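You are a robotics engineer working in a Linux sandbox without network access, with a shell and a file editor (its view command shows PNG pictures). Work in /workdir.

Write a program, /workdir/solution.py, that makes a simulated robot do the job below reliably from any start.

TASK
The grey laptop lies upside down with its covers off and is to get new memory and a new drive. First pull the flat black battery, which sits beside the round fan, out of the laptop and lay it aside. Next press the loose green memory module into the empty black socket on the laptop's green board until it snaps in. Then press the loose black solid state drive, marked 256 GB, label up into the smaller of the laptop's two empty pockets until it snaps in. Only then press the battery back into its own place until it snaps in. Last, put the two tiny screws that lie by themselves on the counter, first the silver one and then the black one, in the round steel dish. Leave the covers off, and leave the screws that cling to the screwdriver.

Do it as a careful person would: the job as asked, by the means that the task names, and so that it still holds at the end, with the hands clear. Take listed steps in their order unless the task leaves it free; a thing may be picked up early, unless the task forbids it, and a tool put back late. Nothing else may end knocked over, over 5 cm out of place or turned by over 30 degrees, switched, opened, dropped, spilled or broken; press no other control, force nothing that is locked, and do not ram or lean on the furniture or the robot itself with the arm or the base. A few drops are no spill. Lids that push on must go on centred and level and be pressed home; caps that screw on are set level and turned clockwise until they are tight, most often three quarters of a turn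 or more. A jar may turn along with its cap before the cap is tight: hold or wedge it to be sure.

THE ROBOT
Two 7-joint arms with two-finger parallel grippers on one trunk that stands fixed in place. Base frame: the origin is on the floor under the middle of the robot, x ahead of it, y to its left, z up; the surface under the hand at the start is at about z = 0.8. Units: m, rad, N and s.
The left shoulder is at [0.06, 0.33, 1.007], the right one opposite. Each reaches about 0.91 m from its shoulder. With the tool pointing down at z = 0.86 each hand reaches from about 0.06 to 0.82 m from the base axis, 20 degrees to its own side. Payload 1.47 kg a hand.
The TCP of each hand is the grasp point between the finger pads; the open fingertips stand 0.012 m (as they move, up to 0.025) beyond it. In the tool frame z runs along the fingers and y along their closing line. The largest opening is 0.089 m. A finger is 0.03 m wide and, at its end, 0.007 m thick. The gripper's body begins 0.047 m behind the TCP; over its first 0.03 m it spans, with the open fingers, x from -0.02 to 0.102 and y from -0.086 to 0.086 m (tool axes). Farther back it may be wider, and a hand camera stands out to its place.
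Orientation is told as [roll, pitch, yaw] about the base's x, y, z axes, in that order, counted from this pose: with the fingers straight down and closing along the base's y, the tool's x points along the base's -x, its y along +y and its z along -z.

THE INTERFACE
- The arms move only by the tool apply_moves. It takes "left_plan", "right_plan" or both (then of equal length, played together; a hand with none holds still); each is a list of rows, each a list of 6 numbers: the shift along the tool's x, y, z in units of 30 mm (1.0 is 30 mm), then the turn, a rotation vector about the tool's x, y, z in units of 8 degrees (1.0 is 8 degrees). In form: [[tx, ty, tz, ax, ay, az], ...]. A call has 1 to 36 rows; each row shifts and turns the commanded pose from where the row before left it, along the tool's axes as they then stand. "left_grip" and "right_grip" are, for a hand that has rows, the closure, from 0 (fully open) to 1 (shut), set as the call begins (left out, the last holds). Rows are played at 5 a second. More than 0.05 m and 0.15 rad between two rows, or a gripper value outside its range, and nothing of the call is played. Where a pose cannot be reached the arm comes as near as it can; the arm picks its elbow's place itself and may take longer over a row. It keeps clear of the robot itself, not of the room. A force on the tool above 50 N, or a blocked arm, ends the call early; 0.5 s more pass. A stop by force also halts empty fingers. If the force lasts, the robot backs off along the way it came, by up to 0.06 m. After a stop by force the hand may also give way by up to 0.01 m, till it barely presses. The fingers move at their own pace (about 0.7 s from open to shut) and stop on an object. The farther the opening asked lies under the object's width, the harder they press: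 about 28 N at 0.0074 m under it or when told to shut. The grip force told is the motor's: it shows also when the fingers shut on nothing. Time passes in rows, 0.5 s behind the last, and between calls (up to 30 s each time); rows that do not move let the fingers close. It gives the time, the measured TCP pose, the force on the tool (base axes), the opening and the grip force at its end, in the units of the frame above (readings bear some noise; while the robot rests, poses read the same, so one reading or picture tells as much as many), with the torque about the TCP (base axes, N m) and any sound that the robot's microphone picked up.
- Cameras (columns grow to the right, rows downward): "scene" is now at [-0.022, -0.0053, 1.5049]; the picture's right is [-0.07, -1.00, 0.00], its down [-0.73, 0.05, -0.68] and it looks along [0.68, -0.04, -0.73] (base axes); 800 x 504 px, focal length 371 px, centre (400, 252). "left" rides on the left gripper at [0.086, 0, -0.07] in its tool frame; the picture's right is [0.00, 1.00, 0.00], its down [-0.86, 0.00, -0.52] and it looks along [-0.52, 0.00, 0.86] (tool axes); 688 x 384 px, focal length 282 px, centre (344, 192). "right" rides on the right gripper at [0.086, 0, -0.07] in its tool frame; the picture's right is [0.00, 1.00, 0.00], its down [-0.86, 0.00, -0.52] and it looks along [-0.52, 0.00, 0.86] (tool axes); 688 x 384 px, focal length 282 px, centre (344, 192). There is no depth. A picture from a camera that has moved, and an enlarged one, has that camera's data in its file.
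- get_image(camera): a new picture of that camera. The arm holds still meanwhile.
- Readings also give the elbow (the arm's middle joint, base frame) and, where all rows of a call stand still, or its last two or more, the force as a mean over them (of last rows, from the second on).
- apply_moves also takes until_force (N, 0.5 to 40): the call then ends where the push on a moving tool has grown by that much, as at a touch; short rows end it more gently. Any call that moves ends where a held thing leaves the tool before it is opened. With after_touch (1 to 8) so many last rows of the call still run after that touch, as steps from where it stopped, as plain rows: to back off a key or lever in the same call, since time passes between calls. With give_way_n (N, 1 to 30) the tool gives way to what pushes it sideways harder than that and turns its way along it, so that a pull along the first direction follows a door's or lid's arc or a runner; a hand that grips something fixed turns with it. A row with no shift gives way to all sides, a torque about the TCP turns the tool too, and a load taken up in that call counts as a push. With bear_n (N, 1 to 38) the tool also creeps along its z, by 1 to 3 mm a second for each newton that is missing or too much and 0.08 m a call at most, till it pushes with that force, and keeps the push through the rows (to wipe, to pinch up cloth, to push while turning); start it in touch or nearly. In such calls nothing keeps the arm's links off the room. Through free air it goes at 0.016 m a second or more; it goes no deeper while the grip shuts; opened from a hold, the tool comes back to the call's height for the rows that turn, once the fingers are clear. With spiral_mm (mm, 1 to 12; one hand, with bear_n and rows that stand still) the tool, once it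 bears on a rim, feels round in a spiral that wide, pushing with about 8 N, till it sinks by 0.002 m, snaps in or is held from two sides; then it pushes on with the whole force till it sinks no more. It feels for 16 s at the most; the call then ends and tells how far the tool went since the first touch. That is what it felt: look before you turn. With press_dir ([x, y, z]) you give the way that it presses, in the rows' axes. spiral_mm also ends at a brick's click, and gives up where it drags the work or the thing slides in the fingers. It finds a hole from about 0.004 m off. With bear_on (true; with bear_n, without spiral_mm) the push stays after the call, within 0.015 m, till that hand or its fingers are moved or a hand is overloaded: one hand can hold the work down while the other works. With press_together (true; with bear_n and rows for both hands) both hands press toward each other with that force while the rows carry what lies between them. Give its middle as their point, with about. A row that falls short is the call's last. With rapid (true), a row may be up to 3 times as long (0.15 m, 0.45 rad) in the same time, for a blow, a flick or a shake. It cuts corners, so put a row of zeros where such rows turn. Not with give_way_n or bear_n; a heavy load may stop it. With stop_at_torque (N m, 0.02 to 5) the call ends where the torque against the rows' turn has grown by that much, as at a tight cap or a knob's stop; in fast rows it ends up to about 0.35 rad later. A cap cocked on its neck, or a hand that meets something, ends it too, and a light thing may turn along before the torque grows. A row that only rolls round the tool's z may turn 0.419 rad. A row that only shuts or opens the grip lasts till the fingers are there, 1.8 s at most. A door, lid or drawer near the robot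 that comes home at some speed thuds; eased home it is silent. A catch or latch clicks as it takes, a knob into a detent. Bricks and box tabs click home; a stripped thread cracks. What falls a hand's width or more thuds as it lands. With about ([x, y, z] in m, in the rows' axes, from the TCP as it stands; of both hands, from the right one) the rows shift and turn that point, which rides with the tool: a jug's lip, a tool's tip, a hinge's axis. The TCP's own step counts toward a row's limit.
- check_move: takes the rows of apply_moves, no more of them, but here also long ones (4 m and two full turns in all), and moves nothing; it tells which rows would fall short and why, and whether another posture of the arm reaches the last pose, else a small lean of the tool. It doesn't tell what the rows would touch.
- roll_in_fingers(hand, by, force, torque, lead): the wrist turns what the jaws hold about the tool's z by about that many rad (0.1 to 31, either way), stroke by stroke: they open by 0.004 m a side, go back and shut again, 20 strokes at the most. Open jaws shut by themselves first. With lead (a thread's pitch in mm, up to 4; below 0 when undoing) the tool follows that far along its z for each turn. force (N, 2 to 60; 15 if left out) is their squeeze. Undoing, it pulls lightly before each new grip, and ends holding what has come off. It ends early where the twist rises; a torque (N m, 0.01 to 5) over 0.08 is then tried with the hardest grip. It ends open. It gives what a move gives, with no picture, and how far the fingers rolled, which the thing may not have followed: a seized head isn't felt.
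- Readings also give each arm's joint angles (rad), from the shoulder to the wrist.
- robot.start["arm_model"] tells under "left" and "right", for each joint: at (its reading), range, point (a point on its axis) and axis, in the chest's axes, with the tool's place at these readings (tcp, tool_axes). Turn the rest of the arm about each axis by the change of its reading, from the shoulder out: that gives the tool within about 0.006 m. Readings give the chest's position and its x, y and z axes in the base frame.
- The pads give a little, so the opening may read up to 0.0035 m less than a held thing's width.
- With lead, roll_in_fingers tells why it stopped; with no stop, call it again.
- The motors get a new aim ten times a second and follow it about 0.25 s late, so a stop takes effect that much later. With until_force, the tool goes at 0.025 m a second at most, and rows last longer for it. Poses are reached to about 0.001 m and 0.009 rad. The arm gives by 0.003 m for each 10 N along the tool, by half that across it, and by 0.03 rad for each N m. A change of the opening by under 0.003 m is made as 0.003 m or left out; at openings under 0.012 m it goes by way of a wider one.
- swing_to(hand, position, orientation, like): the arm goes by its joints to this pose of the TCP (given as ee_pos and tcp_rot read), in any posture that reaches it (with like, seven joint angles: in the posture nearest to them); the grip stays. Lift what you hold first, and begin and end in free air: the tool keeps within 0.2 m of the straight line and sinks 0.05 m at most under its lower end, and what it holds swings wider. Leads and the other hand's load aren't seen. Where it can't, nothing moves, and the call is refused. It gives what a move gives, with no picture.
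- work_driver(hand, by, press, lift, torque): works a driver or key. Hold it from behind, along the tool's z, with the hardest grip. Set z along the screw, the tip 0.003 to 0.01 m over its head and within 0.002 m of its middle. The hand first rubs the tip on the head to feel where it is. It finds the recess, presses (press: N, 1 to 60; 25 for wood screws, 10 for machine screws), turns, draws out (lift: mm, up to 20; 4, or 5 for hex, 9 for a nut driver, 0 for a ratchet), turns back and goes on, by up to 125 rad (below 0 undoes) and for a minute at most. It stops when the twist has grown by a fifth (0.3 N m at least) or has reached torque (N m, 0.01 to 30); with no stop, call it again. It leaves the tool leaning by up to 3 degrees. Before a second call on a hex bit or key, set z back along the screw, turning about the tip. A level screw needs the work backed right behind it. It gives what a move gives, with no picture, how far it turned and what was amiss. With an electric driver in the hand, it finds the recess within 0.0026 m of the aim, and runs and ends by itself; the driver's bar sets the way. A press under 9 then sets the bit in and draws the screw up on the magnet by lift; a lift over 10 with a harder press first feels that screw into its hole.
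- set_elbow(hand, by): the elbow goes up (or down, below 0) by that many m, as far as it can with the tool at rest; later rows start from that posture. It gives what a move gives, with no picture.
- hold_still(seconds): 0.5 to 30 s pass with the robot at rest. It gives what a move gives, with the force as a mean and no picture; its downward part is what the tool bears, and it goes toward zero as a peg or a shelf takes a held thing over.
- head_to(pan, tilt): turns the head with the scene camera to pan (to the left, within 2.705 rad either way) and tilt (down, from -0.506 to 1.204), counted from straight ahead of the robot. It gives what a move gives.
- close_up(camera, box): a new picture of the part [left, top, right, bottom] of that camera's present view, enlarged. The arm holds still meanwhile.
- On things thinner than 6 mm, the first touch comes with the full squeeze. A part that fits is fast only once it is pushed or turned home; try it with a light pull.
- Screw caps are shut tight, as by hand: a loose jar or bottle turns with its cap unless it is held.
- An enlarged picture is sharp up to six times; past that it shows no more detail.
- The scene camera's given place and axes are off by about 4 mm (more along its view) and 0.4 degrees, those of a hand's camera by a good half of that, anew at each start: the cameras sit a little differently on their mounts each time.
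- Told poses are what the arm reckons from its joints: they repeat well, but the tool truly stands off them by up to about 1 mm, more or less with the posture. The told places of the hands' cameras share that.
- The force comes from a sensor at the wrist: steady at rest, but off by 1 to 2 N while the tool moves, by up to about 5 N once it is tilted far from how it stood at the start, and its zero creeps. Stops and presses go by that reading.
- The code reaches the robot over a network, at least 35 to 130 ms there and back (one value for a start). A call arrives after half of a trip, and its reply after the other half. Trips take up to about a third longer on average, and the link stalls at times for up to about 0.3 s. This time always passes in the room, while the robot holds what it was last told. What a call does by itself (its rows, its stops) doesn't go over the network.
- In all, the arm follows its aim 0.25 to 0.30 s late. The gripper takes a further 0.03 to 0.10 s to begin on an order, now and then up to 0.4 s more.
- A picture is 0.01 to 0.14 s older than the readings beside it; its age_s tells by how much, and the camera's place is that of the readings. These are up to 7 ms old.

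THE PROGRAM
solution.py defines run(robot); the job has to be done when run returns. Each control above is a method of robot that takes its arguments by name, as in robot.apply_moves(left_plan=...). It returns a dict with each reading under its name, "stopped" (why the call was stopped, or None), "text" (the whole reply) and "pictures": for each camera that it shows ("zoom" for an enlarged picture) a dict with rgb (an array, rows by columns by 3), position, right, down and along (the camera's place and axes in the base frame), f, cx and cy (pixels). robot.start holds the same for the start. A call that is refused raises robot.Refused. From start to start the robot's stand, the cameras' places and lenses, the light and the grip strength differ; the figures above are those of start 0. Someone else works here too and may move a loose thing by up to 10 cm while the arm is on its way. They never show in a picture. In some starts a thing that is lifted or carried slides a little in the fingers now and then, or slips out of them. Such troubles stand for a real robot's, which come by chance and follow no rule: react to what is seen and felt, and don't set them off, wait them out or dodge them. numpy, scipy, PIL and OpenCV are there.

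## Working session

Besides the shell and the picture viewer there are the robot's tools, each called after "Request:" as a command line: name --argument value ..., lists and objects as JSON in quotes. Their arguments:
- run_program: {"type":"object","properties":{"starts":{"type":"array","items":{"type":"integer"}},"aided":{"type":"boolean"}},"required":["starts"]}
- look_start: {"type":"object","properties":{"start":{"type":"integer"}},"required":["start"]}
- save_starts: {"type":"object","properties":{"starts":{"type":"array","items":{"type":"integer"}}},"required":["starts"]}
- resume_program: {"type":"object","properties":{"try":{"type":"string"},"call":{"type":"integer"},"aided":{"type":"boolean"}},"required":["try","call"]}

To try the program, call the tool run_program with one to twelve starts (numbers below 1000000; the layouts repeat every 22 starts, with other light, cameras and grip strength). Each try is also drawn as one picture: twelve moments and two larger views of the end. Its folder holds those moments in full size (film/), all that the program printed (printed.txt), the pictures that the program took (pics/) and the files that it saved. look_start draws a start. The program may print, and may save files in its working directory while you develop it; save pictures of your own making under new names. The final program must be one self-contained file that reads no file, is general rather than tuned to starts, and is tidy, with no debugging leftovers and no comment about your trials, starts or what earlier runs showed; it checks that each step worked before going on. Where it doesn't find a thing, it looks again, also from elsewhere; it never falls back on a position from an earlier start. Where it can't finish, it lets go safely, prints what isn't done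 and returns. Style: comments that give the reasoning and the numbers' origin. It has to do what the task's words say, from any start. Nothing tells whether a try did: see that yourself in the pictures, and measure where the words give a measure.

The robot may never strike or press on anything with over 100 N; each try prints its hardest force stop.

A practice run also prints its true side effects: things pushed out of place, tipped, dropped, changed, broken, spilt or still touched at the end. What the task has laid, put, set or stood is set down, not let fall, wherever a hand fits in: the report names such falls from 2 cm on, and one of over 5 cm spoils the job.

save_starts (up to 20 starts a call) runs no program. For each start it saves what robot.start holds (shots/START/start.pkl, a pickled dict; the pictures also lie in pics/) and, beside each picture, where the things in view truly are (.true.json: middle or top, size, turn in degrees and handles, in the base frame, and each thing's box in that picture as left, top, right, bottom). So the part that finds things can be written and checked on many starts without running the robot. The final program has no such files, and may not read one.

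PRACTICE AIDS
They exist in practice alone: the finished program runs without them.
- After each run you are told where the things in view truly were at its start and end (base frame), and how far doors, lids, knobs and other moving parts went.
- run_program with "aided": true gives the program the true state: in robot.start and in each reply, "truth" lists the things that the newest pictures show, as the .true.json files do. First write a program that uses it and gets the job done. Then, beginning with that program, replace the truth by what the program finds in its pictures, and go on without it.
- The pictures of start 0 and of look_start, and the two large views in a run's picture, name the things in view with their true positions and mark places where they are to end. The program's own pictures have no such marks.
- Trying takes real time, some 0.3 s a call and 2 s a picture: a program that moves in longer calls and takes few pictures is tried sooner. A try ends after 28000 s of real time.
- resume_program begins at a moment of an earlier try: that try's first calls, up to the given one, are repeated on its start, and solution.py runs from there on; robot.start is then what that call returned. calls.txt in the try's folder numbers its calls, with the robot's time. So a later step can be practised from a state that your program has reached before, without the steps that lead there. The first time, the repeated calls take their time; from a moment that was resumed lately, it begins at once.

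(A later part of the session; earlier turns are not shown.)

View /workdir/pics/m0.png

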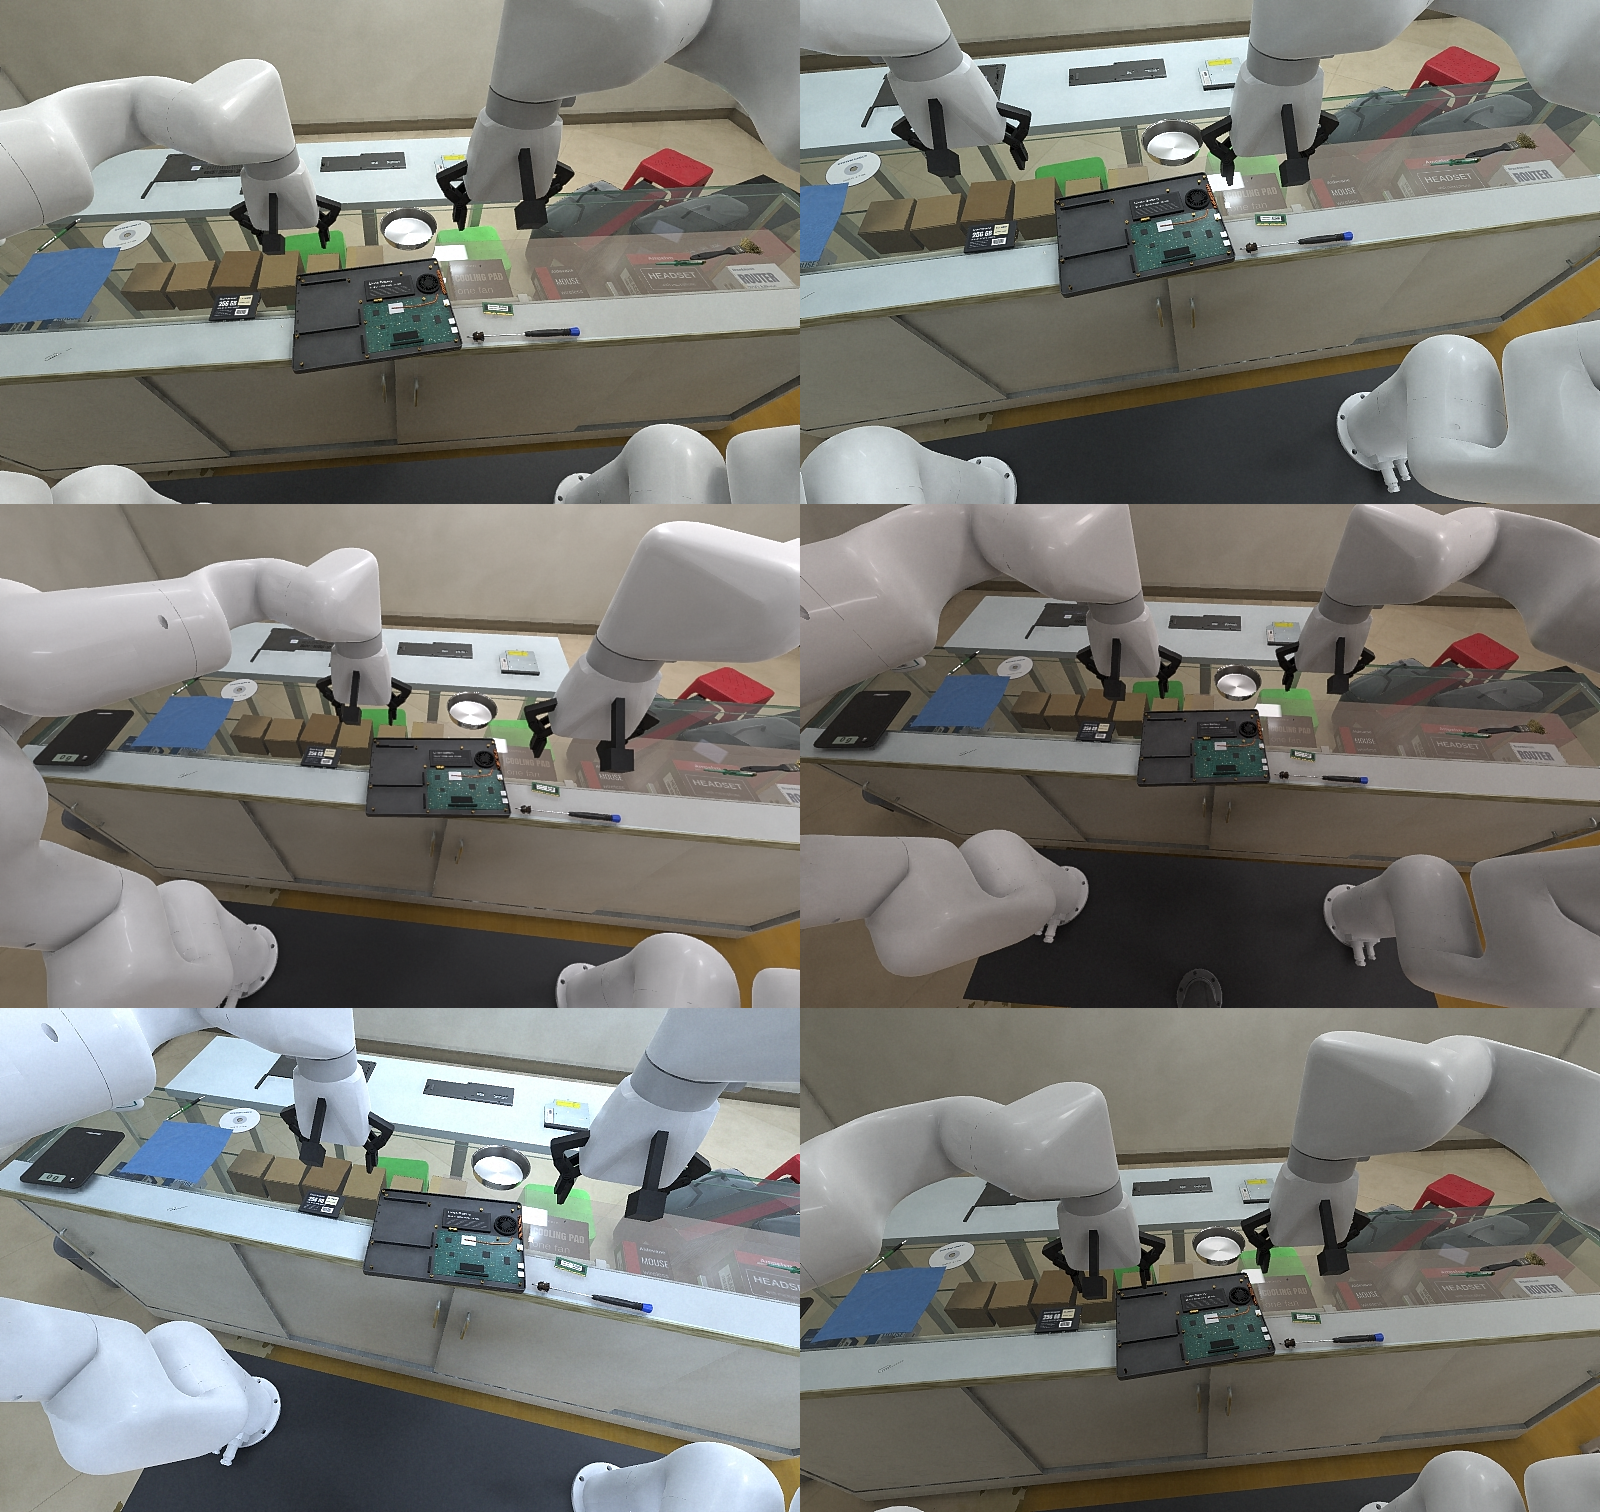

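```bash
mkdir -p /workdir/dev; cd /workdir; cat > dev/base.py <<'EOF'
import numpy as np, cv2, pickle
from scipy.spatial.transform import Rotation as Rot
R0=np.diag([-1.,1.,-1.])
def rpy(r=0,p=0,y=0): return Rot.from_euler('xyz',[r,p,y]).as_matrix()@R0
class Bot:
    def __init__(s,robot):
        s.r=robot; s.last=robot.start; s.n=0
    def up(s,r):
        if 'left_ee_pos' in r: s.last=r
        return r
    def pose(s,h):
        return np.array(s.last[h+'_ee_pos']), rpy(*s.last[h+'_tcp_rot'])
    def rows(s,p0,Ra,p1,Rb,step=0.04,turn=0.12,n=None):
        rv=Rot.from_matrix(Ra.T@Rb).as_rotvec()
        if n is None: n=int(max(1,np.ceil(np.linalg.norm(p1-p0)/step),np.ceil(np.linalg.norm(rv)/turn)))
        out=[];R=Ra
        for i in range(n):
            out.append(list(map(float,np.r_[R.T@(p1-p0)/n/0.03, np.degrees(rv/n)/8])))
            R=R@Rot.from_rotvec(rv/n).as_matrix()
        return out
    def play(s,h,rows,grip=None,**k):
        a={h+'_plan':rows}
        if grip is not None: a[h+'_grip']=grip
        return s.up(s.r.apply_moves(**a,**k))
    def go(s,h,p,R=None,grip=None,step=0.04,still=0,**k):
        p0,Ra=s.pose(h)
        if R is None: R=Ra
        rows=s.rows(p0,Ra,np.array(p,float),R,step)+[[0.]*6]*still
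        for i in range(0,len(rows),36):
            r=s.play(h,rows[i:i+36],grip,**k)
            if r['stopped']: break
        s.tell(h,'go '+str(np.round(p,4)))
        return r
    def tell(s,h,t=''):
        r=s.last
        print(h,t,'| t',r['clock'],'p',r[h+'_ee_pos'],'r',r[h+'_tcp_rot'],'F',r[h+'_wrist_force'],'T',r[h+'_torque'],'w',r[h+'_grip_width'],'gf',r[h+'_gripper_force'],'stop',r['stopped'],{k:v for k,v in r.items() if 'sound' in k or 'heard' in k})
    def save(s,name,r,key):
        p=r['pictures'][key]
        pickle.dump(dict(pic=p,truth=r.get('truth'),state={k:v for k,v in s.last.items() if k not in('pictures','truth')}),open(name+'.pkl','wb'))
        cv2.imwrite(name+'.png',p['rgb'][:,:,::-1])
        return p
    def pic(s,c,name): return s.save(name,s.r.get_image(camera=c),c)
    def zoom(s,c,box,name): return s.save(name,s.r.close_up(camera=c,box=box),'zoom')
CAM=np.array([0.086,0,-0.07])
def cam_over(p,h,yaw=0):
    R=rpy(0,0.5443,yaw)
    return np.array([p[0],p[1],p[2]+h])-R@CAM,R
EOF
cat dev/base.py > solution.py; cat >> solution.py <<'EOF'
def run(robot):
    b=Bot(robot)
    r=b.go('left',*cam_over([0.49,0.34,0.8],0.30))
    print(r['text']); print(r.keys(), r['pictures'].keys())
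    b.pic('left','l_ssd_far')
    r=b.go('right',*cam_over([0.454,0.0,0.8],0.28))
    b.pic('right','r_lap_far')
    r=robot.close_up(camera='right',box=[172,0,560,384]); print(r['text']); print(r.keys()); print({k:(v if k!='rgb' else v.shape) for k,v in r['pictures']['zoom'].items()})
    b.save('r_lap_zoom',r,'zoom')
    b.go('right',*cam_over([0.505,-0.011,0.82],0.14))
    b.pic('right','r_bat'); b.zoom('right',[172,96,516,288],'r_bat_z')
    b.go('right',*cam_over([0.38,-0.04,0.82],0.14))
    b.pic('right','r_sock'); b.zoom('right',[172,96,516,288],'r_sock_z')
    b.go('right',*cam_over([0.442,-0.252,0.80],0.15))
    b.pic('right','r_ram'); b.zoom('right',[230,128,458,256],'r_ram_z')
    b.go('right',*cam_over([0.50,-0.3,0.80],0.32))
    b.pic('right','r_right_far')
    b.go('left',*cam_over([0.49,0.34,0.8],0.15))
    b.pic('left','l_ssd'); b.zoom('left',[172,96,516,288],'l_ssd_z')
    b.go('left',*cam_over([0.48,0.13,0.82],0.15))
    b.pic('left','l_pocket'); b.zoom('left',[172,76,516,308],'l_pocket_z')
    b.go('left',*cam_over([0.45,0.45,0.8],0.35))
    b.go('right',*cam_over([0.45,-0.45,0.8],0.35))
    b.up(robot.head_to(pan=0,tilt=0.9))
    b.pic('scene','scene')
    b.zoom('scene',[200,150,600,400],'scene_z')
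    for t in b.last.get('truth',[]): print(t)
EOF
```

```text
(no output)
```

Request:
run_program --starts '[0]' --aided true

```text
start 0: the program ran to its end; ended at 24 s after 27 calls; force stops 0; side effects: none; picture: runs/003_start0/film.png
truly, at the start (base frame, m): laptop middle [0.454, 0.027, 0.816], turned -85.0 degrees; steel parts dish middle [0.69, -0.07, 0.822], turned -90.0 degrees; laptop lid middle [0.453, 0.027, 0.805], turned to -0.0 degrees (shut 0.0, open 135.0); laptop battery middle [0.505, -0.011, 0.818], turned -85.0 degrees; solid state drive middle [0.49, 0.34, 0.803], turned -90.0 degrees; spare screw middle [0.37, -0.186, 0.819], turned 178.0 degrees; spare screw middle [0.377, -0.187, 0.818], turned 0.0 degrees; spare screw middle [0.365, -0.186, 0.815], turned 179.0 degrees; cooling fan middle [0.513, -0.102, 0.818], turned to -0.0 degrees (shut 0.0, open 360.0); spare screw middle [0.363, -0.185, 0.808], turned 179.0 degrees; eight gigabyte memory module middle [0.442, -0.252, 0.804], turned -99.0 degrees; cross-head screwdriver middle [0.371, -0.277, 0.81], turned -91.0 degrees; swivel cap middle [0.369, -0.397, 0.81], turned to 0.0 degrees (shut 0.0, open 360.0); drive case box middle [0.507, 0.193, 0.625], turned -89.0 degrees
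truly, at the end (base frame, m): laptop middle [0.454, 0.027, 0.816], turned -85.0 degrees; laptop screw middle [0.431, 0.228, 0.803], turned -55.0 degrees; steel parts dish middle [0.69, -0.07, 0.822], turned -90.0 degrees; anti-slip mat middle [0.507, -0.489, 0.801], its own corners [[0.367, 0.073, 0.801], [0.349, -1.047, 0.801], [0.647, -1.051, 0.801], [0.665, 0.069, 0.801]], 100% lying open; solid state drive middle [0.49, 0.34, 0.803], turned -90.0 degrees; swivel cap middle [0.369, -0.397, 0.81], turned to 0.0 degrees (shut 0.0, open 360.0); cross-head screwdriver middle [0.371, -0.277, 0.81], turned -91.0 degrees; eight gigabyte memory module middle [0.442, -0.252, 0.804], turned -99.0 degrees; left side screw middle [0.393, 0.186, 0.822], turned -38.0 degrees; tester screwdriver middle [0.541, -0.723, 0.809], turned -91.0 degrees; cooling fan middle [0.513, -0.102, 0.818], turned to -0.0 degrees (shut 0.0, open 360.0); mouse box middle [0.59, -0.51, 0.635], turned -89.0 degrees; cleaning cloth middle [0.592, 0.788, 0.801], its own corners [[0.474, 0.895, 0.801], [0.484, 0.677, 0.802], [0.703, 0.686, 0.802], [0.694, 0.903, 0.802]], 100% lying open; check disc middle [0.75, 0.69, 0.801], turned -70.0 degrees; rear middle screw middle [0.535, 0.083, 0.822], turned -69.0 degrees; hub box middle [0.516, 0.328, 0.627], turned -95.0 degrees
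truly, parts that move: laptop lid turns from 0 (shut) to 135 (open) degrees: -0 at the start, -0 to -0 on the way, -0 at the end; cooling fan turns from 0 (shut) to 360 (open) degrees: -0 at the start, -0 to -0 on the way, -0 at the end; swivel cap turns from 0 (shut) to 360 (open) degrees: 0 at the start, 0 to 0 on the way, 0 at the end
05, 0.004, 0.007], 'yaw': -55.0, 'tilt': 180, 'foot_top_z': [0.8, 0.807]}
{'name': 'steel parts dish', 'centre': [0.69, -0.07, 0.822], 'size': [0.15, 0.146, 0.042], 'yaw': -90.0, 'tilt': 1, 'foot_top_z': [0.799, 0.845]}
{'name': 'anti-slip mat', 'centre': [0.507, -0.489, 0.801], 'corners': [[0.647, -1.051, 0.801], [0.665, 0.069, 0.801], [0.367, 0.073, 0.801], [0.349, -1.047, 0.801]], 'top_z': 0.801, 'own_corners': [[0.367, 0.073, 0.801], [0.349, -1.047, 0.801], [0.647, -1.051, 0.801], [0.665, 0.069, 0.801]], 'lies_open': 1.0}
{'name': 'solid state drive', 'centre': [0.49, 0.34, 0.803], 'size': [0.1, 0.07, 0.007], 'yaw': -90.0, 'tilt': 0, 'foot_top_z': [0.8, 0.807]}
{'name': 'swivel cap', 'centre': [0.369, -0.397, 0.81], 'moves': 'turns', 'axis': [-0.02, -1.0, 0.01], 'pivot': [0.369, -0.396, 0.81], 'now': 0.0, 'shut_open': [0.0, 360.0]}
{'name': 'cross-head screwdriver', 'centre': [0.371, -0.277, 0.81], 'size': [0.22, 0.016, 0.015], 'yaw': -91.0, 'tilt': 2, 'foot_top_z': [0.801, 0.818]}
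{'name': 'eight gigabyte memory module', 'centre': [0.442, -0.252, 0.804], 'size': [0.068, 0.03, 0.004], 'yaw': -99.0, 'tilt': 0, 'foot_top_z': [0.802, 0.806]}
{'name': 'left side screw', 'centre': [0.393, 0.186, 0.822], 'size': [0.005, 0.004, 0.007], 'yaw': -38.0, 'tilt': 0, 'foot_top_z': [0.818, 0.825]}
{'name': 'tester screwdriver', 'centre': [0.541, -0.723, 0.809], 'size': [0.146, 0.014, 0.014], 'yaw': -91.0, 'tilt': 45, 'foot_top_z': [0.799, 0.819]}
{'name': 'cooling fan', 'centre': [0.513, -0.102, 0.818], 'moves': 'turns', 'axis': [0.0, 0.0, 1.0], 'pivot': [0.513, -0.102, 0.817], 'now': -0.0, 'shut_open': [0.0, 360.0]}
{'name': 'mouse box', 'centre': [0.59, -0.51, 0.635], 'size': [0.12, 0.17, 0.05], 'yaw': -89.0, 'tilt': 0, 'foot_top_z': [0.61, 0.66]}
{'name': 'cleaning cloth', 'centre': [0.592, 0.788, 0.801], 'corners': [[0.703, 0.686, 0.802], [0.694, 0.903, 0.802], [0.474, 0.895, 0.801], [0.484, 0.677, 0.802]], 'top_z': 0.802, 'own_corners': [[0.474, 0.895, 0.801], [0.484, 0.677, 0.802], [0.703, 0.686, 0.802], [0.694, 0.903, 0.802]], 'lies_open': 1.0}
{'name': 'check disc', 'centre': [0.75, 0.69, 0.801], 'size': [0.12, 0.12, 0.001], 'yaw': -70.0, 'tilt': 0, 'foot_top_z': [0.8, 0.801]}
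{'name': 'rear middle screw', 'centre': [0.535, 0.083, 0.822], 'size': [0.005, 0.004, 0.007], 'yaw': -69.0, 'tilt': 0, 'foot_top_z': [0.819, 0.825]}
{'name': 'hub box', 'centre': [0.516, 0.328, 0.627], 'size': [0.115, 0.085, 0.035], 'yaw': -95.0, 'tilt': 0, 'foot_top_z': [0.61, 0.645]}
```

```bash
cd /workdir/runs/003_start0; ls . pics | head -80; head -c 7000 printed.txt; grep screw printed.txt; cat calls.txt | cut -c1-200 | head -8
```

```text
.:
calls.txt
film
film.png
l_pocket.pkl
l_pocket.png
l_pocket_z.pkl
l_pocket_z.png
l_ssd.pkl
l_ssd.png
l_ssd_far.pkl
l_ssd_far.png
l_ssd_z.pkl
l_ssd_z.png
pics
printed.txt
r_bat.pkl
r_bat.png
r_bat_z.pkl
r_bat_z.png
r_lap_far.pkl
r_lap_far.png
r_lap_zoom.pkl
r_lap_zoom.png
r_ram.pkl
r_ram.png
r_ram_z.pkl
r_ram_z.png
r_right_far.pkl
r_right_far.png
r_sock.pkl
r_sock.png
r_sock_z.pkl
r_sock_z.png
scene.pkl
scene.png
scene_z.pkl
scene_z.png
solution.py

pics:
000_left.json
000_left.png
000_right.json
000_right.png
000_scene.json
000_scene.png
002_left.json
002_left.png
005_right.json
005_right.png
006_zoom.json
006_zoom.png
008_right.json
008_right.png
009_zoom.json
009_zoom.png
011_right.json
011_right.png
012_zoom.json
012_zoom.png
015_right.json
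015_right.png
016_zoom.json
016_zoom.png
018_right.json
018_right.png
020_left.json
020_left.png
021_zoom.json
021_zoom.png
024_left.json
024_left.png
025_zoom.json
025_zoom.png
030_scene.json
030_scene.png
031_zoom.json
031_zoom.png
left go [0.5273 0.34   0.9956] | t 2.8 p [0.5275, 0.3394, 0.9958] r [0.002, 0.545, -0.002] F [0.3, -0.4, 0.1] T [0.05, 0.03, -0.02] w 0.0887 gf 0.0 stop None {}
clock: 2.8
left_ee_pos: [0.5275, 0.3394, 0.9958]
left_tcp_rot: [0.002, 0.545, -0.002]
left_wrist_force: [0.3, -0.4, 0.1]
left_torque: [0.05, 0.03, -0.02]
left_grip_width: 0.0887
left_gripper_force: 0.0
left_joint angles: [-0.271, 0.49, 0.358, 1.318, -0.127, 1.906, -3.058]
left_elbow: [0.2399, 0.3609, 1.2419]
right_ee_pos: [0.3577, -0.1594, 1.1606]
right_tcp_rot: [-0.002, 0.0, 0.0]
right_wrist_force: [-0.2, -0.1, 0.1]
right_torque: [0.02, -0.04, 0.0]
right_grip_width: 0.0887
right_gripper_force: 0.0
right_joint angles: [1.108, -0.452, -0.412, 1.869, -0.178, 1.691, -2.429]
right_elbow: [0.0411, -0.4151, 1.2919]
left joints allow a turn about the tool's z of: [0.0, -6.283]
chest position: [0.0001, -0.0, 1.0072]
chest axes: [[1.0, 0.0, 0.0], [0.0, 1.0, 0.0], [0.0, 0.0, 1.0]]
head pan, tilt: [-0.066, 0.826]
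dict_keys(['stopped', 'text', 'clock', 'left_ee_pos', 'left_tcp_rot', 'left_wrist_force', 'left_torque', 'left_grip_width', 'left_gripper_force', 'left_joint angles', 'left_elbow', 'right_ee_pos', 'right_tcp_rot', 'right_wrist_force', 'right_torque', 'right_grip_width', 'right_gripper_force', 'right_joint angles', 'right_elbow', "left joints allow a turn about the tool's z of", 'chest position', 'chest axes', 'head pan, tilt', 'truth', 'pictures']) dict_keys([])
right go [0.4913 0.     0.9756] | t 5.0 p [0.4913, -0.0, 0.9754] r [-0.002, 0.548, -0.005] F [0.9, 0.1, -0.3] T [0.02, 0.11, 0.02] w 0.0887 gf 0.1 stop None {}
1.00 times; it has an f, cx and cy of its own
dict_keys(['stopped', 'text', '1.00 times; it has an f, cx and cy of its own', 'truth', 'pictures'])
{'position': array([4.549e-01, 7.000e-04, 1.079e+00]), 'right': array([ 0.0041,  1.    , -0.001 ]), 'down': array([ 1.    , -0.0041, -0.0049]), 'along': array([-0.0049, -0.001 , -1.    ]), 'f': 281.9, 'cx': 344.0, 'cy': 192.0, 'age_s': 0.11, 'rgb': (384, 688, 3)}
right go [ 0.5423 -0.011   0.8556] | t 6.6 p [0.5433, -0.0104, 0.8571] r [0.003, 0.544, 0.0] F [0.4, 0.1, 0.3] T [0.03, 0.01, 0.02] w 0.0887 gf 0.0 stop None {}
right go [ 0.4173 -0.04    0.8556] | t 8.3 p [0.4162, -0.041, 0.8546] r [0.003, 0.544, 0.009] F [0.5, 0.0, -0.2] T [0.02, 0.07, 0.01] w 0.0887 gf 0.2 stop None {}
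right go [ 0.4793 -0.252   0.8456] | t 11.1 p [0.479, -0.2504, 0.8448] r [-0.004, 0.546, -0.002] F [0.1, 0.2, 0.0] T [0.0, -0.01, 0.02] w 0.0887 gf 0.0 stop None {}
right go [ 0.5373 -0.3     1.0156] | t 12.9 p [0.5361, -0.3011, 1.0168] r [-0.002, 0.539, -0.005] F [0.1, 0.1, -0.5] T [0.0, 0.04, 0.02] w 0.0887 gf 0.1 stop None {}
left go [0.5273 0.34   0.8456] | t 15.2 p [0.5271, 0.3411, 0.845] r [-0.009, 0.543, 0.002] F [0.1, -0.1, 0.3] T [0.02, -0.01, -0.02] w 0.0887 gf 0.0 stop None {}
left go [0.5173 0.13   0.8656] | t 17.1 p [0.5175, 0.1299, 0.8652] r [0.007, 0.544, -0.002] F [0.4, -0.9, 0.0] T [0.11, 0.04, -0.07] w 0.0887 gf 0.1 stop None {}
left go [0.4873 0.45   1.0456] | t 20.1 p [0.4864, 0.451, 1.0448] r [0.0, 0.544, 0.005] F [0.2, -0.6, 0.4] T [0.08, -0.03, -0.04] w 0.0887 gf 0.0 stop None {}
right go [ 0.4873 -0.45    1.0456] | t 22.5 p [0.4877, -0.4507, 1.0451] r [0.005, 0.546, 0.001] F [0.2, 0.0, 0.1] T [0.02, 0.0, 0.02] w 0.0887 gf 0.0 stop None {}
{'name': 'laptop', 'centre': [0.454, 0.027, 0.816], 'size': [0.344, 0.246, 0.014], 'yaw': -85.0, 'tilt': 0, 'foot_top_z': [0.809, 0.823]}
{'name': 'laptop screw', 'centre': [0.431, 0.228, 0.803], 'size': [0.005, 0.004, 0.007], 'yaw': -55.0, 'tilt': 180, 'foot_top_z': [0.8, 0.807]}
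{'name': 'steel parts dish', 'centre': [0.69, -0.07, 0.822], 'size': [0.15, 0.146, 0.042], 'yaw': -90.0, 'tilt': 1, 'foot_top_z': [0.799, 0.845]}
{'name': 'anti-slip mat', 'centre': [0.507, -0.489, 0.801], 'corners': [[0.647, -1.051, 0.801], [0.665, 0.069, 0.801], [0.367, 0.073, 0.801], [0.349, -1.047, 0.801]], 'top_z': 0.801, 'own_corners': [[0.367, 0.073, 0.801], [0.349, -1.047, 0.801], [0.647, -1.051, 0.801], [0.665, 0.069, 0.801]], 'lies_open': 1.0}
{'name': 'solid state drive', 'centre': [0.49, 0.34, 0.803], 'size': [0.1, 0.07, 0.007], 'yaw': -90.0, 'tilt': 0, 'foot_top_z': [0.8, 0.807]}
{'name': 'swivel cap', 'centre': [0.369, -0.397, 0.81], 'moves': 'turns', 'axis': [-0.02, -1.0, 0.01], 'pivot': [0.369, -0.396, 0.81], 'now': 0.0, 'shut_open': [0.0, 360.0]}
{'name': 'cross-head screwdriver', 'centre': [0.371, -0.277, 0.81], 'size': [0.22, 0.016, 0.015], 'yaw': -91.0, 'tilt': 2, 'foot_top_z': [0.801, 0.818]}
{'name': 'eight gigabyte memory module', 'centre': [0.442, -0.252, 0.804], 'size': [0.068, 0.03, 0.004], 'yaw': -99.0, 'tilt': 0, 'foot_top_z': [0.802, 0.806]}
{'name': 'left side screw', 'centre': [0.393, 0.186, 0.822], 'size': [0.005, 0.004, 0.007], 'yaw': -38.0, 'tilt': 0, 'foot_top_z': [0.818, 0.825]}
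{'name': 'tester screwdriver', 'centre': [0.541, -0.723, 0.809], 'size': [0.146, 0.014, 0.014], 'yaw': -91.0, 'tilt': 45, 'foot_top_z': [0.799, 0.819]}
{'name': 'cooling fan', 'centre': [0.513, -0.102, 0.818], 'moves': 'turns', 'axis': [0.0, 0.0, 1.0], 'pivot': [0.513, -0.102, 0.817], 'now': -0.0, 'shut_open': [0.0, 360.0]}
{'name': 'mouse box', 'centre': [0.59, -0.51, 0.635], 'size': [0.12, 0.17, 0.05], 'yaw': -89.0, 'tilt': 0, 'foot_top_z': [0.61, 0.66]}
{'name': 'cleaning cloth', 'centre': [0.592, 0.788, 0.801], 'corners': [[0.703, 0.686, 0.802], [0.694, 0.903, 0.802], [0.474, 0.895, 0.801], [0.484, 0.677, 0.802]], 'top_z': 0.802, 'own_corners': [[0.474, 0.895, 0.801], [0.484, 0.677, 0.802], [0.703, 0.686, 0.802], [0.694, 0.903, 0.802]], 'lies_open': 1.0}
{'name': 'check disc', 'centre': [0.75, 0.69, 0.801], 'size': [0.12, 0.12, 0.001], 'yaw': -70.0, 'tilt': 0, 'foot_top_z': [0.8, 0.801]}
{'name': 'rear middle screw', 'centre': [0.535, 0.083, 0.822], 'size': [0.005, 0.004, 0.007], 'yaw': -69.0, 'tilt': 0, 'foot_top_z': [0.819, 0.825]}
{'name': 'hub box', 'centre': [0.516, 0.328, 0.627], 'size': [0.115, 0.085, 0.035], 'yaw': -95.0, 'tilt': 0, 'foot_top_z': [0.61, 0.645]}
{'name': 'laptop screw', 'centre': [0.431, 0.228, 0.803], 'size': [0.005, 0.004, 0.007], 'yaw': -55.0, 'tilt': 180, 'foot_top_z': [0.8, 0.807]}
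{'name': 'cross-head screwdriver', 'centre': [0.371, -0.277, 0.81], 'size': [0.22, 0.016, 0.015], 'yaw': -91.0, 'tilt': 2, 'foot_top_z': [0.801, 0.818]}
{'name': 'left side screw', 'centre': [0.393, 0.186, 0.822], 'size': [0.005, 0.004, 0.007], 'yaw': -38.0, 'tilt': 0, 'foot_top_z': [0.818, 0.825]}
{'name': 'tester screwdriver', 'centre': [0.541, -0.723, 0.809], 'size': [0.146, 0.014, 0.014], 'yaw': -91.0, 'tilt': 45, 'foot_top_z': [0.799, 0.819]}
{'name': 'rear middle screw', 'centre': [0.535, 0.083, 0.822], 'size': [0.005, 0.004, 0.007], 'yaw': -69.0, 'tilt': 0, 'foot_top_z': [0.819, 0.825]}
1 2.8 s apply_moves
2 2.9 s get_image
3 5.0 s apply_moves
4 5.1 s get_image
5 5.2 s close_up
6 6.6 s apply_moves
7 6.6 s get_image
8 6.7 s close_up
```

```bash
cd /workdir; cat > dev/mont.py <<'EOF'
import sys
from PIL import Image
out=sys.argv[1]; cols=int(sys.argv[2]); sc=float(sys.argv[3]); fs=sys.argv[4:]
ims=[Image.open(f).convert('RGB') for f in fs]
ims=[i.resize((int(i.width*sc),int(i.height*sc)),Image.LANCZOS) for i in ims]
w=max(i.width for i in ims);h=max(i.height for i in ims)
W=Image.new('RGB',(w*cols,h*((len(ims)+cols-1)//cols)))
for k,i in enumerate(ims): W.paste(i,((k%cols)*w,(k//cols)*h))
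W.save(out)
EOF
cd runs/003_start0; python3 ../../dev/mont.py /workdir/pics/a.png 2 1.2 r_lap_far.png r_bat.png r_bat_z.png r_sock.png r_sock_z.png r_ram_z.png;  python3 ../../dev/mont.py /workdir/pics/b.png 2 1.2 l_ssd_far.png l_ssd_z.png l_pocket.png l_pocket_z.png r_right_far.png scene_z.png; python3 -c "
import pickle,glob
T={}
for f in glob.glob('*.pkl'):
    for t in pickle.load(open(f,'rb'))['truth']:
        t.pop('box',None);T[t['name'],tuple(t['centre'])]=t
for k in sorted(T): print({a:b for a,b in T[k].items() if 'corners' not in a})
"
```

```text
{'name': 'adapter box', 'centre': [0.65, -0.08, 0.64], 'size': [0.1, 0.104, 0.06], 'yaw': -87.0, 'tilt': 0, 'foot_top_z': [0.61, 0.67]}
{'name': 'adapter box', 'centre': [0.68, 0.54, 0.655], 'size': [0.108, 0.104, 0.09], 'yaw': -88.0, 'tilt': 0, 'foot_top_z': [0.61, 0.7]}
{'name': 'adapter box', 'centre': [0.683, 0.174, 0.655], 'size': [0.092, 0.113, 0.09], 'yaw': -89.0, 'tilt': 0, 'foot_top_z': [0.61, 0.7]}
{'name': 'adapter box', 'centre': [0.689, 0.298, 0.655], 'size': [0.103, 0.134, 0.09], 'yaw': -87.0, 'tilt': 0, 'foot_top_z': [0.61, 0.7]}
{'name': 'adapter box', 'centre': [0.698, 0.055, 0.655], 'size': [0.107, 0.128, 0.09], 'yaw': -92.0, 'tilt': 0, 'foot_top_z': [0.61, 0.7]}
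{'name': 'adapter box', 'centre': [0.699, 0.418, 0.655], 'size': [0.108, 0.134, 0.09], 'yaw': -93.0, 'tilt': 0, 'foot_top_z': [0.61, 0.7]}
{'name': 'anti-slip mat', 'centre': [0.507, -0.489, 0.801], 'top_z': 0.801, 'lies_open': 1.0}
{'name': 'check disc', 'centre': [0.75, 0.69, 0.801], 'size': [0.12, 0.12, 0.001], 'yaw': -70.0, 'tilt': 0, 'foot_top_z': [0.8, 0.801]}
{'name': 'cleaning cloth', 'centre': [0.592, 0.788, 0.801], 'top_z': 0.802, 'lies_open': 1.0}
{'name': 'cooling fan', 'centre': [0.513, -0.102, 0.818], 'moves': 'turns', 'axis': [0.0, 0.0, 1.0], 'pivot': [0.513, -0.102, 0.817], 'now': -0.0, 'shut_open': [0.0, 360.0]}
{'name': 'cooling pad box', 'centre': [0.6, -0.27, 0.645], 'size': [0.16, 0.2, 0.07], 'yaw': -91.0, 'tilt': 0, 'foot_top_z': [0.61, 0.68]}
{'name': 'cross-head screwdriver', 'centre': [0.371, -0.277, 0.81], 'size': [0.22, 0.016, 0.015], 'yaw': -91.0, 'tilt': 2, 'foot_top_z': [0.801, 0.818]}
{'name': 'drive case box', 'centre': [0.507, 0.193, 0.625], 'size': [0.14, 0.095, 0.03], 'yaw': -89.0, 'tilt': 0, 'foot_top_z': [0.61, 0.64]}
{'name': 'eight gigabyte memory module', 'centre': [0.442, -0.252, 0.804], 'size': [0.068, 0.03, 0.004], 'yaw': -99.0, 'tilt': 0, 'foot_top_z': [0.802, 0.806]}
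{'name': 'eject pin', 'centre': [0.398, 0.682, 0.8], 'size': [0.047, 0.009, 0.001], 'yaw': -55.0, 'tilt': 0, 'foot_top_z': [0.8, 0.801]}
{'name': 'front right corner screw', 'centre': [0.361, -0.142, 0.822], 'size': [0.005, 0.004, 0.007], 'yaw': -82.0, 'tilt': 0, 'foot_top_z': [0.819, 0.826]}
{'name': 'hub box', 'centre': [0.516, 0.328, 0.627], 'size': [0.115, 0.085, 0.035], 'yaw': -95.0, 'tilt': 0, 'foot_top_z': [0.61, 0.645]}
{'name': 'laptop', 'centre': [0.454, 0.027, 0.816], 'size': [0.344, 0.246, 0.014], 'yaw': -85.0, 'tilt': 0, 'foot_top_z': [0.809, 0.823]}
{'name': 'laptop battery', 'centre': [0.505, -0.011, 0.818], 'size': [0.112, 0.058, 0.009], 'yaw': -85.0, 'tilt': 0, 'foot_top_z': [0.813, 0.822]}
{'name': 'laptop lid', 'centre': [0.453, 0.027, 0.805], 'handles': [[0.332, 0.016, 0.805]], 'moves': 'turns', 'axis': [0.09, -1.0, 0.0], 'pivot': [0.572, 0.038, 0.809], 'now': -0.0, 'shut_open': [0.0, 135.0]}
{'name': 'laptop screw', 'centre': [0.431, 0.228, 0.803], 'size': [0.005, 0.004, 0.007], 'yaw': -55.0, 'tilt': 180, 'foot_top_z': [0.8, 0.807]}
{'name': 'laptop screw', 'centre': [0.57, -0.24, 0.803], 'size': [0.005, 0.004, 0.007], 'yaw': -90.0, 'tilt': 0, 'foot_top_z': [0.8, 0.807]}
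{'name': 'left side screw', 'centre': [0.393, 0.186, 0.822], 'size': [0.005, 0.004, 0.007], 'yaw': -38.0, 'tilt': 0, 'foot_top_z': [0.818, 0.825]}
{'name': 'mouse box', 'centre': [0.59, -0.51, 0.635], 'size': [0.12, 0.17, 0.05], 'yaw': -89.0, 'tilt': 0, 'foot_top_z': [0.61, 0.66]}
{'name': 'rear left corner screw', 'centre': [0.55, 0.201, 0.822], 'size': [0.005, 0.004, 0.007], 'yaw': -82.0, 'tilt': 0, 'foot_top_z': [0.818, 0.825]}
{'name': 'rear middle screw', 'centre': [0.535, 0.083, 0.822], 'size': [0.005, 0.004, 0.007], 'yaw': -69.0, 'tilt': 0, 'foot_top_z': [0.819, 0.825]}
{'name': 'rear right corner screw', 'centre': [0.574, -0.128, 0.822], 'size': [0.005, 0.004, 0.007], 'yaw': -18.0, 'tilt': 0, 'foot_top_z': [0.819, 0.826]}
{'name': 'service cover screw', 'centre': [0.337, 0.041, 0.822], 'size': [0.005, 0.004, 0.007], 'yaw': -24.0, 'tilt': 0, 'foot_top_z': [0.818, 0.825]}
{'name': 'service cover screw', 'centre': [0.347, -0.065, 0.822], 'size': [0.005, 0.004, 0.007], 'yaw': -76.0, 'tilt': 0, 'foot_top_z': [0.819, 0.826]}
{'name': 'service cover screw', 'centre': [0.417, 0.044, 0.822], 'size': [0.005, 0.004, 0.007], 'yaw': -47.0, 'tilt': 0, 'foot_top_z': [0.819, 0.825]}
{'name': 'solid state drive', 'centre': [0.49, 0.34, 0.803], 'size': [0.1, 0.07, 0.007], 'yaw': -90.0, 'tilt': 0, 'foot_top_z': [0.8, 0.807]}
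{'name': 'spare screw', 'centre': [0.363, -0.185, 0.808], 'size': [0.005, 0.004, 0.007], 'yaw': 179.0, 'tilt': 102, 'foot_top_z': [0.805, 0.811]}
{'name': 'spare screw', 'centre': [0.364, -0.199, 0.814], 'size': [0.005, 0.004, 0.007], 'yaw': 179.0, 'tilt': 92, 'foot_top_z': [0.811, 0.817]}
{'name': 'spare screw', 'centre': [0.365, -0.186, 0.815], 'size': [0.005, 0.004, 0.007], 'yaw': 179.0, 'tilt': 89, 'foot_top_z': [0.812, 0.818]}
{'name': 'spare screw', 'centre': [0.369, -0.198, 0.819], 'size': [0.005, 0.004, 0.007], 'yaw': 178.0, 'tilt': 87, 'foot_top_z': [0.816, 0.822]}
{'name': 'spare screw', 'centre': [0.37, -0.186, 0.819], 'size': [0.005, 0.004, 0.007], 'yaw': 178.0, 'tilt': 89, 'foot_top_z': [0.816, 0.821]}
{'name': 'spare screw', 'centre': [0.377, -0.199, 0.818], 'size': [0.005, 0.004, 0.007], 'yaw': 0.0, 'tilt': 87, 'foot_top_z': [0.815, 0.821]}
{'name': 'spare screw', 'centre': [0.377, -0.187, 0.818], 'size': [0.005, 0.004, 0.007], 'yaw': 0.0, 'tilt': 97, 'foot_top_z': [0.815, 0.822]}
{'name': 'steel parts dish', 'centre': [0.69, -0.07, 0.822], 'size': [0.15, 0.146, 0.042], 'yaw': -90.0, 'tilt': 1, 'foot_top_z': [0.799, 0.845]}
{'name': 'swivel cap', 'centre': [0.369, -0.397, 0.81], 'moves': 'turns', 'axis': [-0.02, -1.0, 0.01], 'pivot': [0.369, -0.396, 0.81], 'now': 0.0, 'shut_open': [0.0, 360.0]}
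{'name': 'tester screwdriver', 'centre': [0.541, -0.723, 0.809], 'size': [0.146, 0.014, 0.014], 'yaw': -91.0, 'tilt': 45, 'foot_top_z': [0.799, 0.819]}
```

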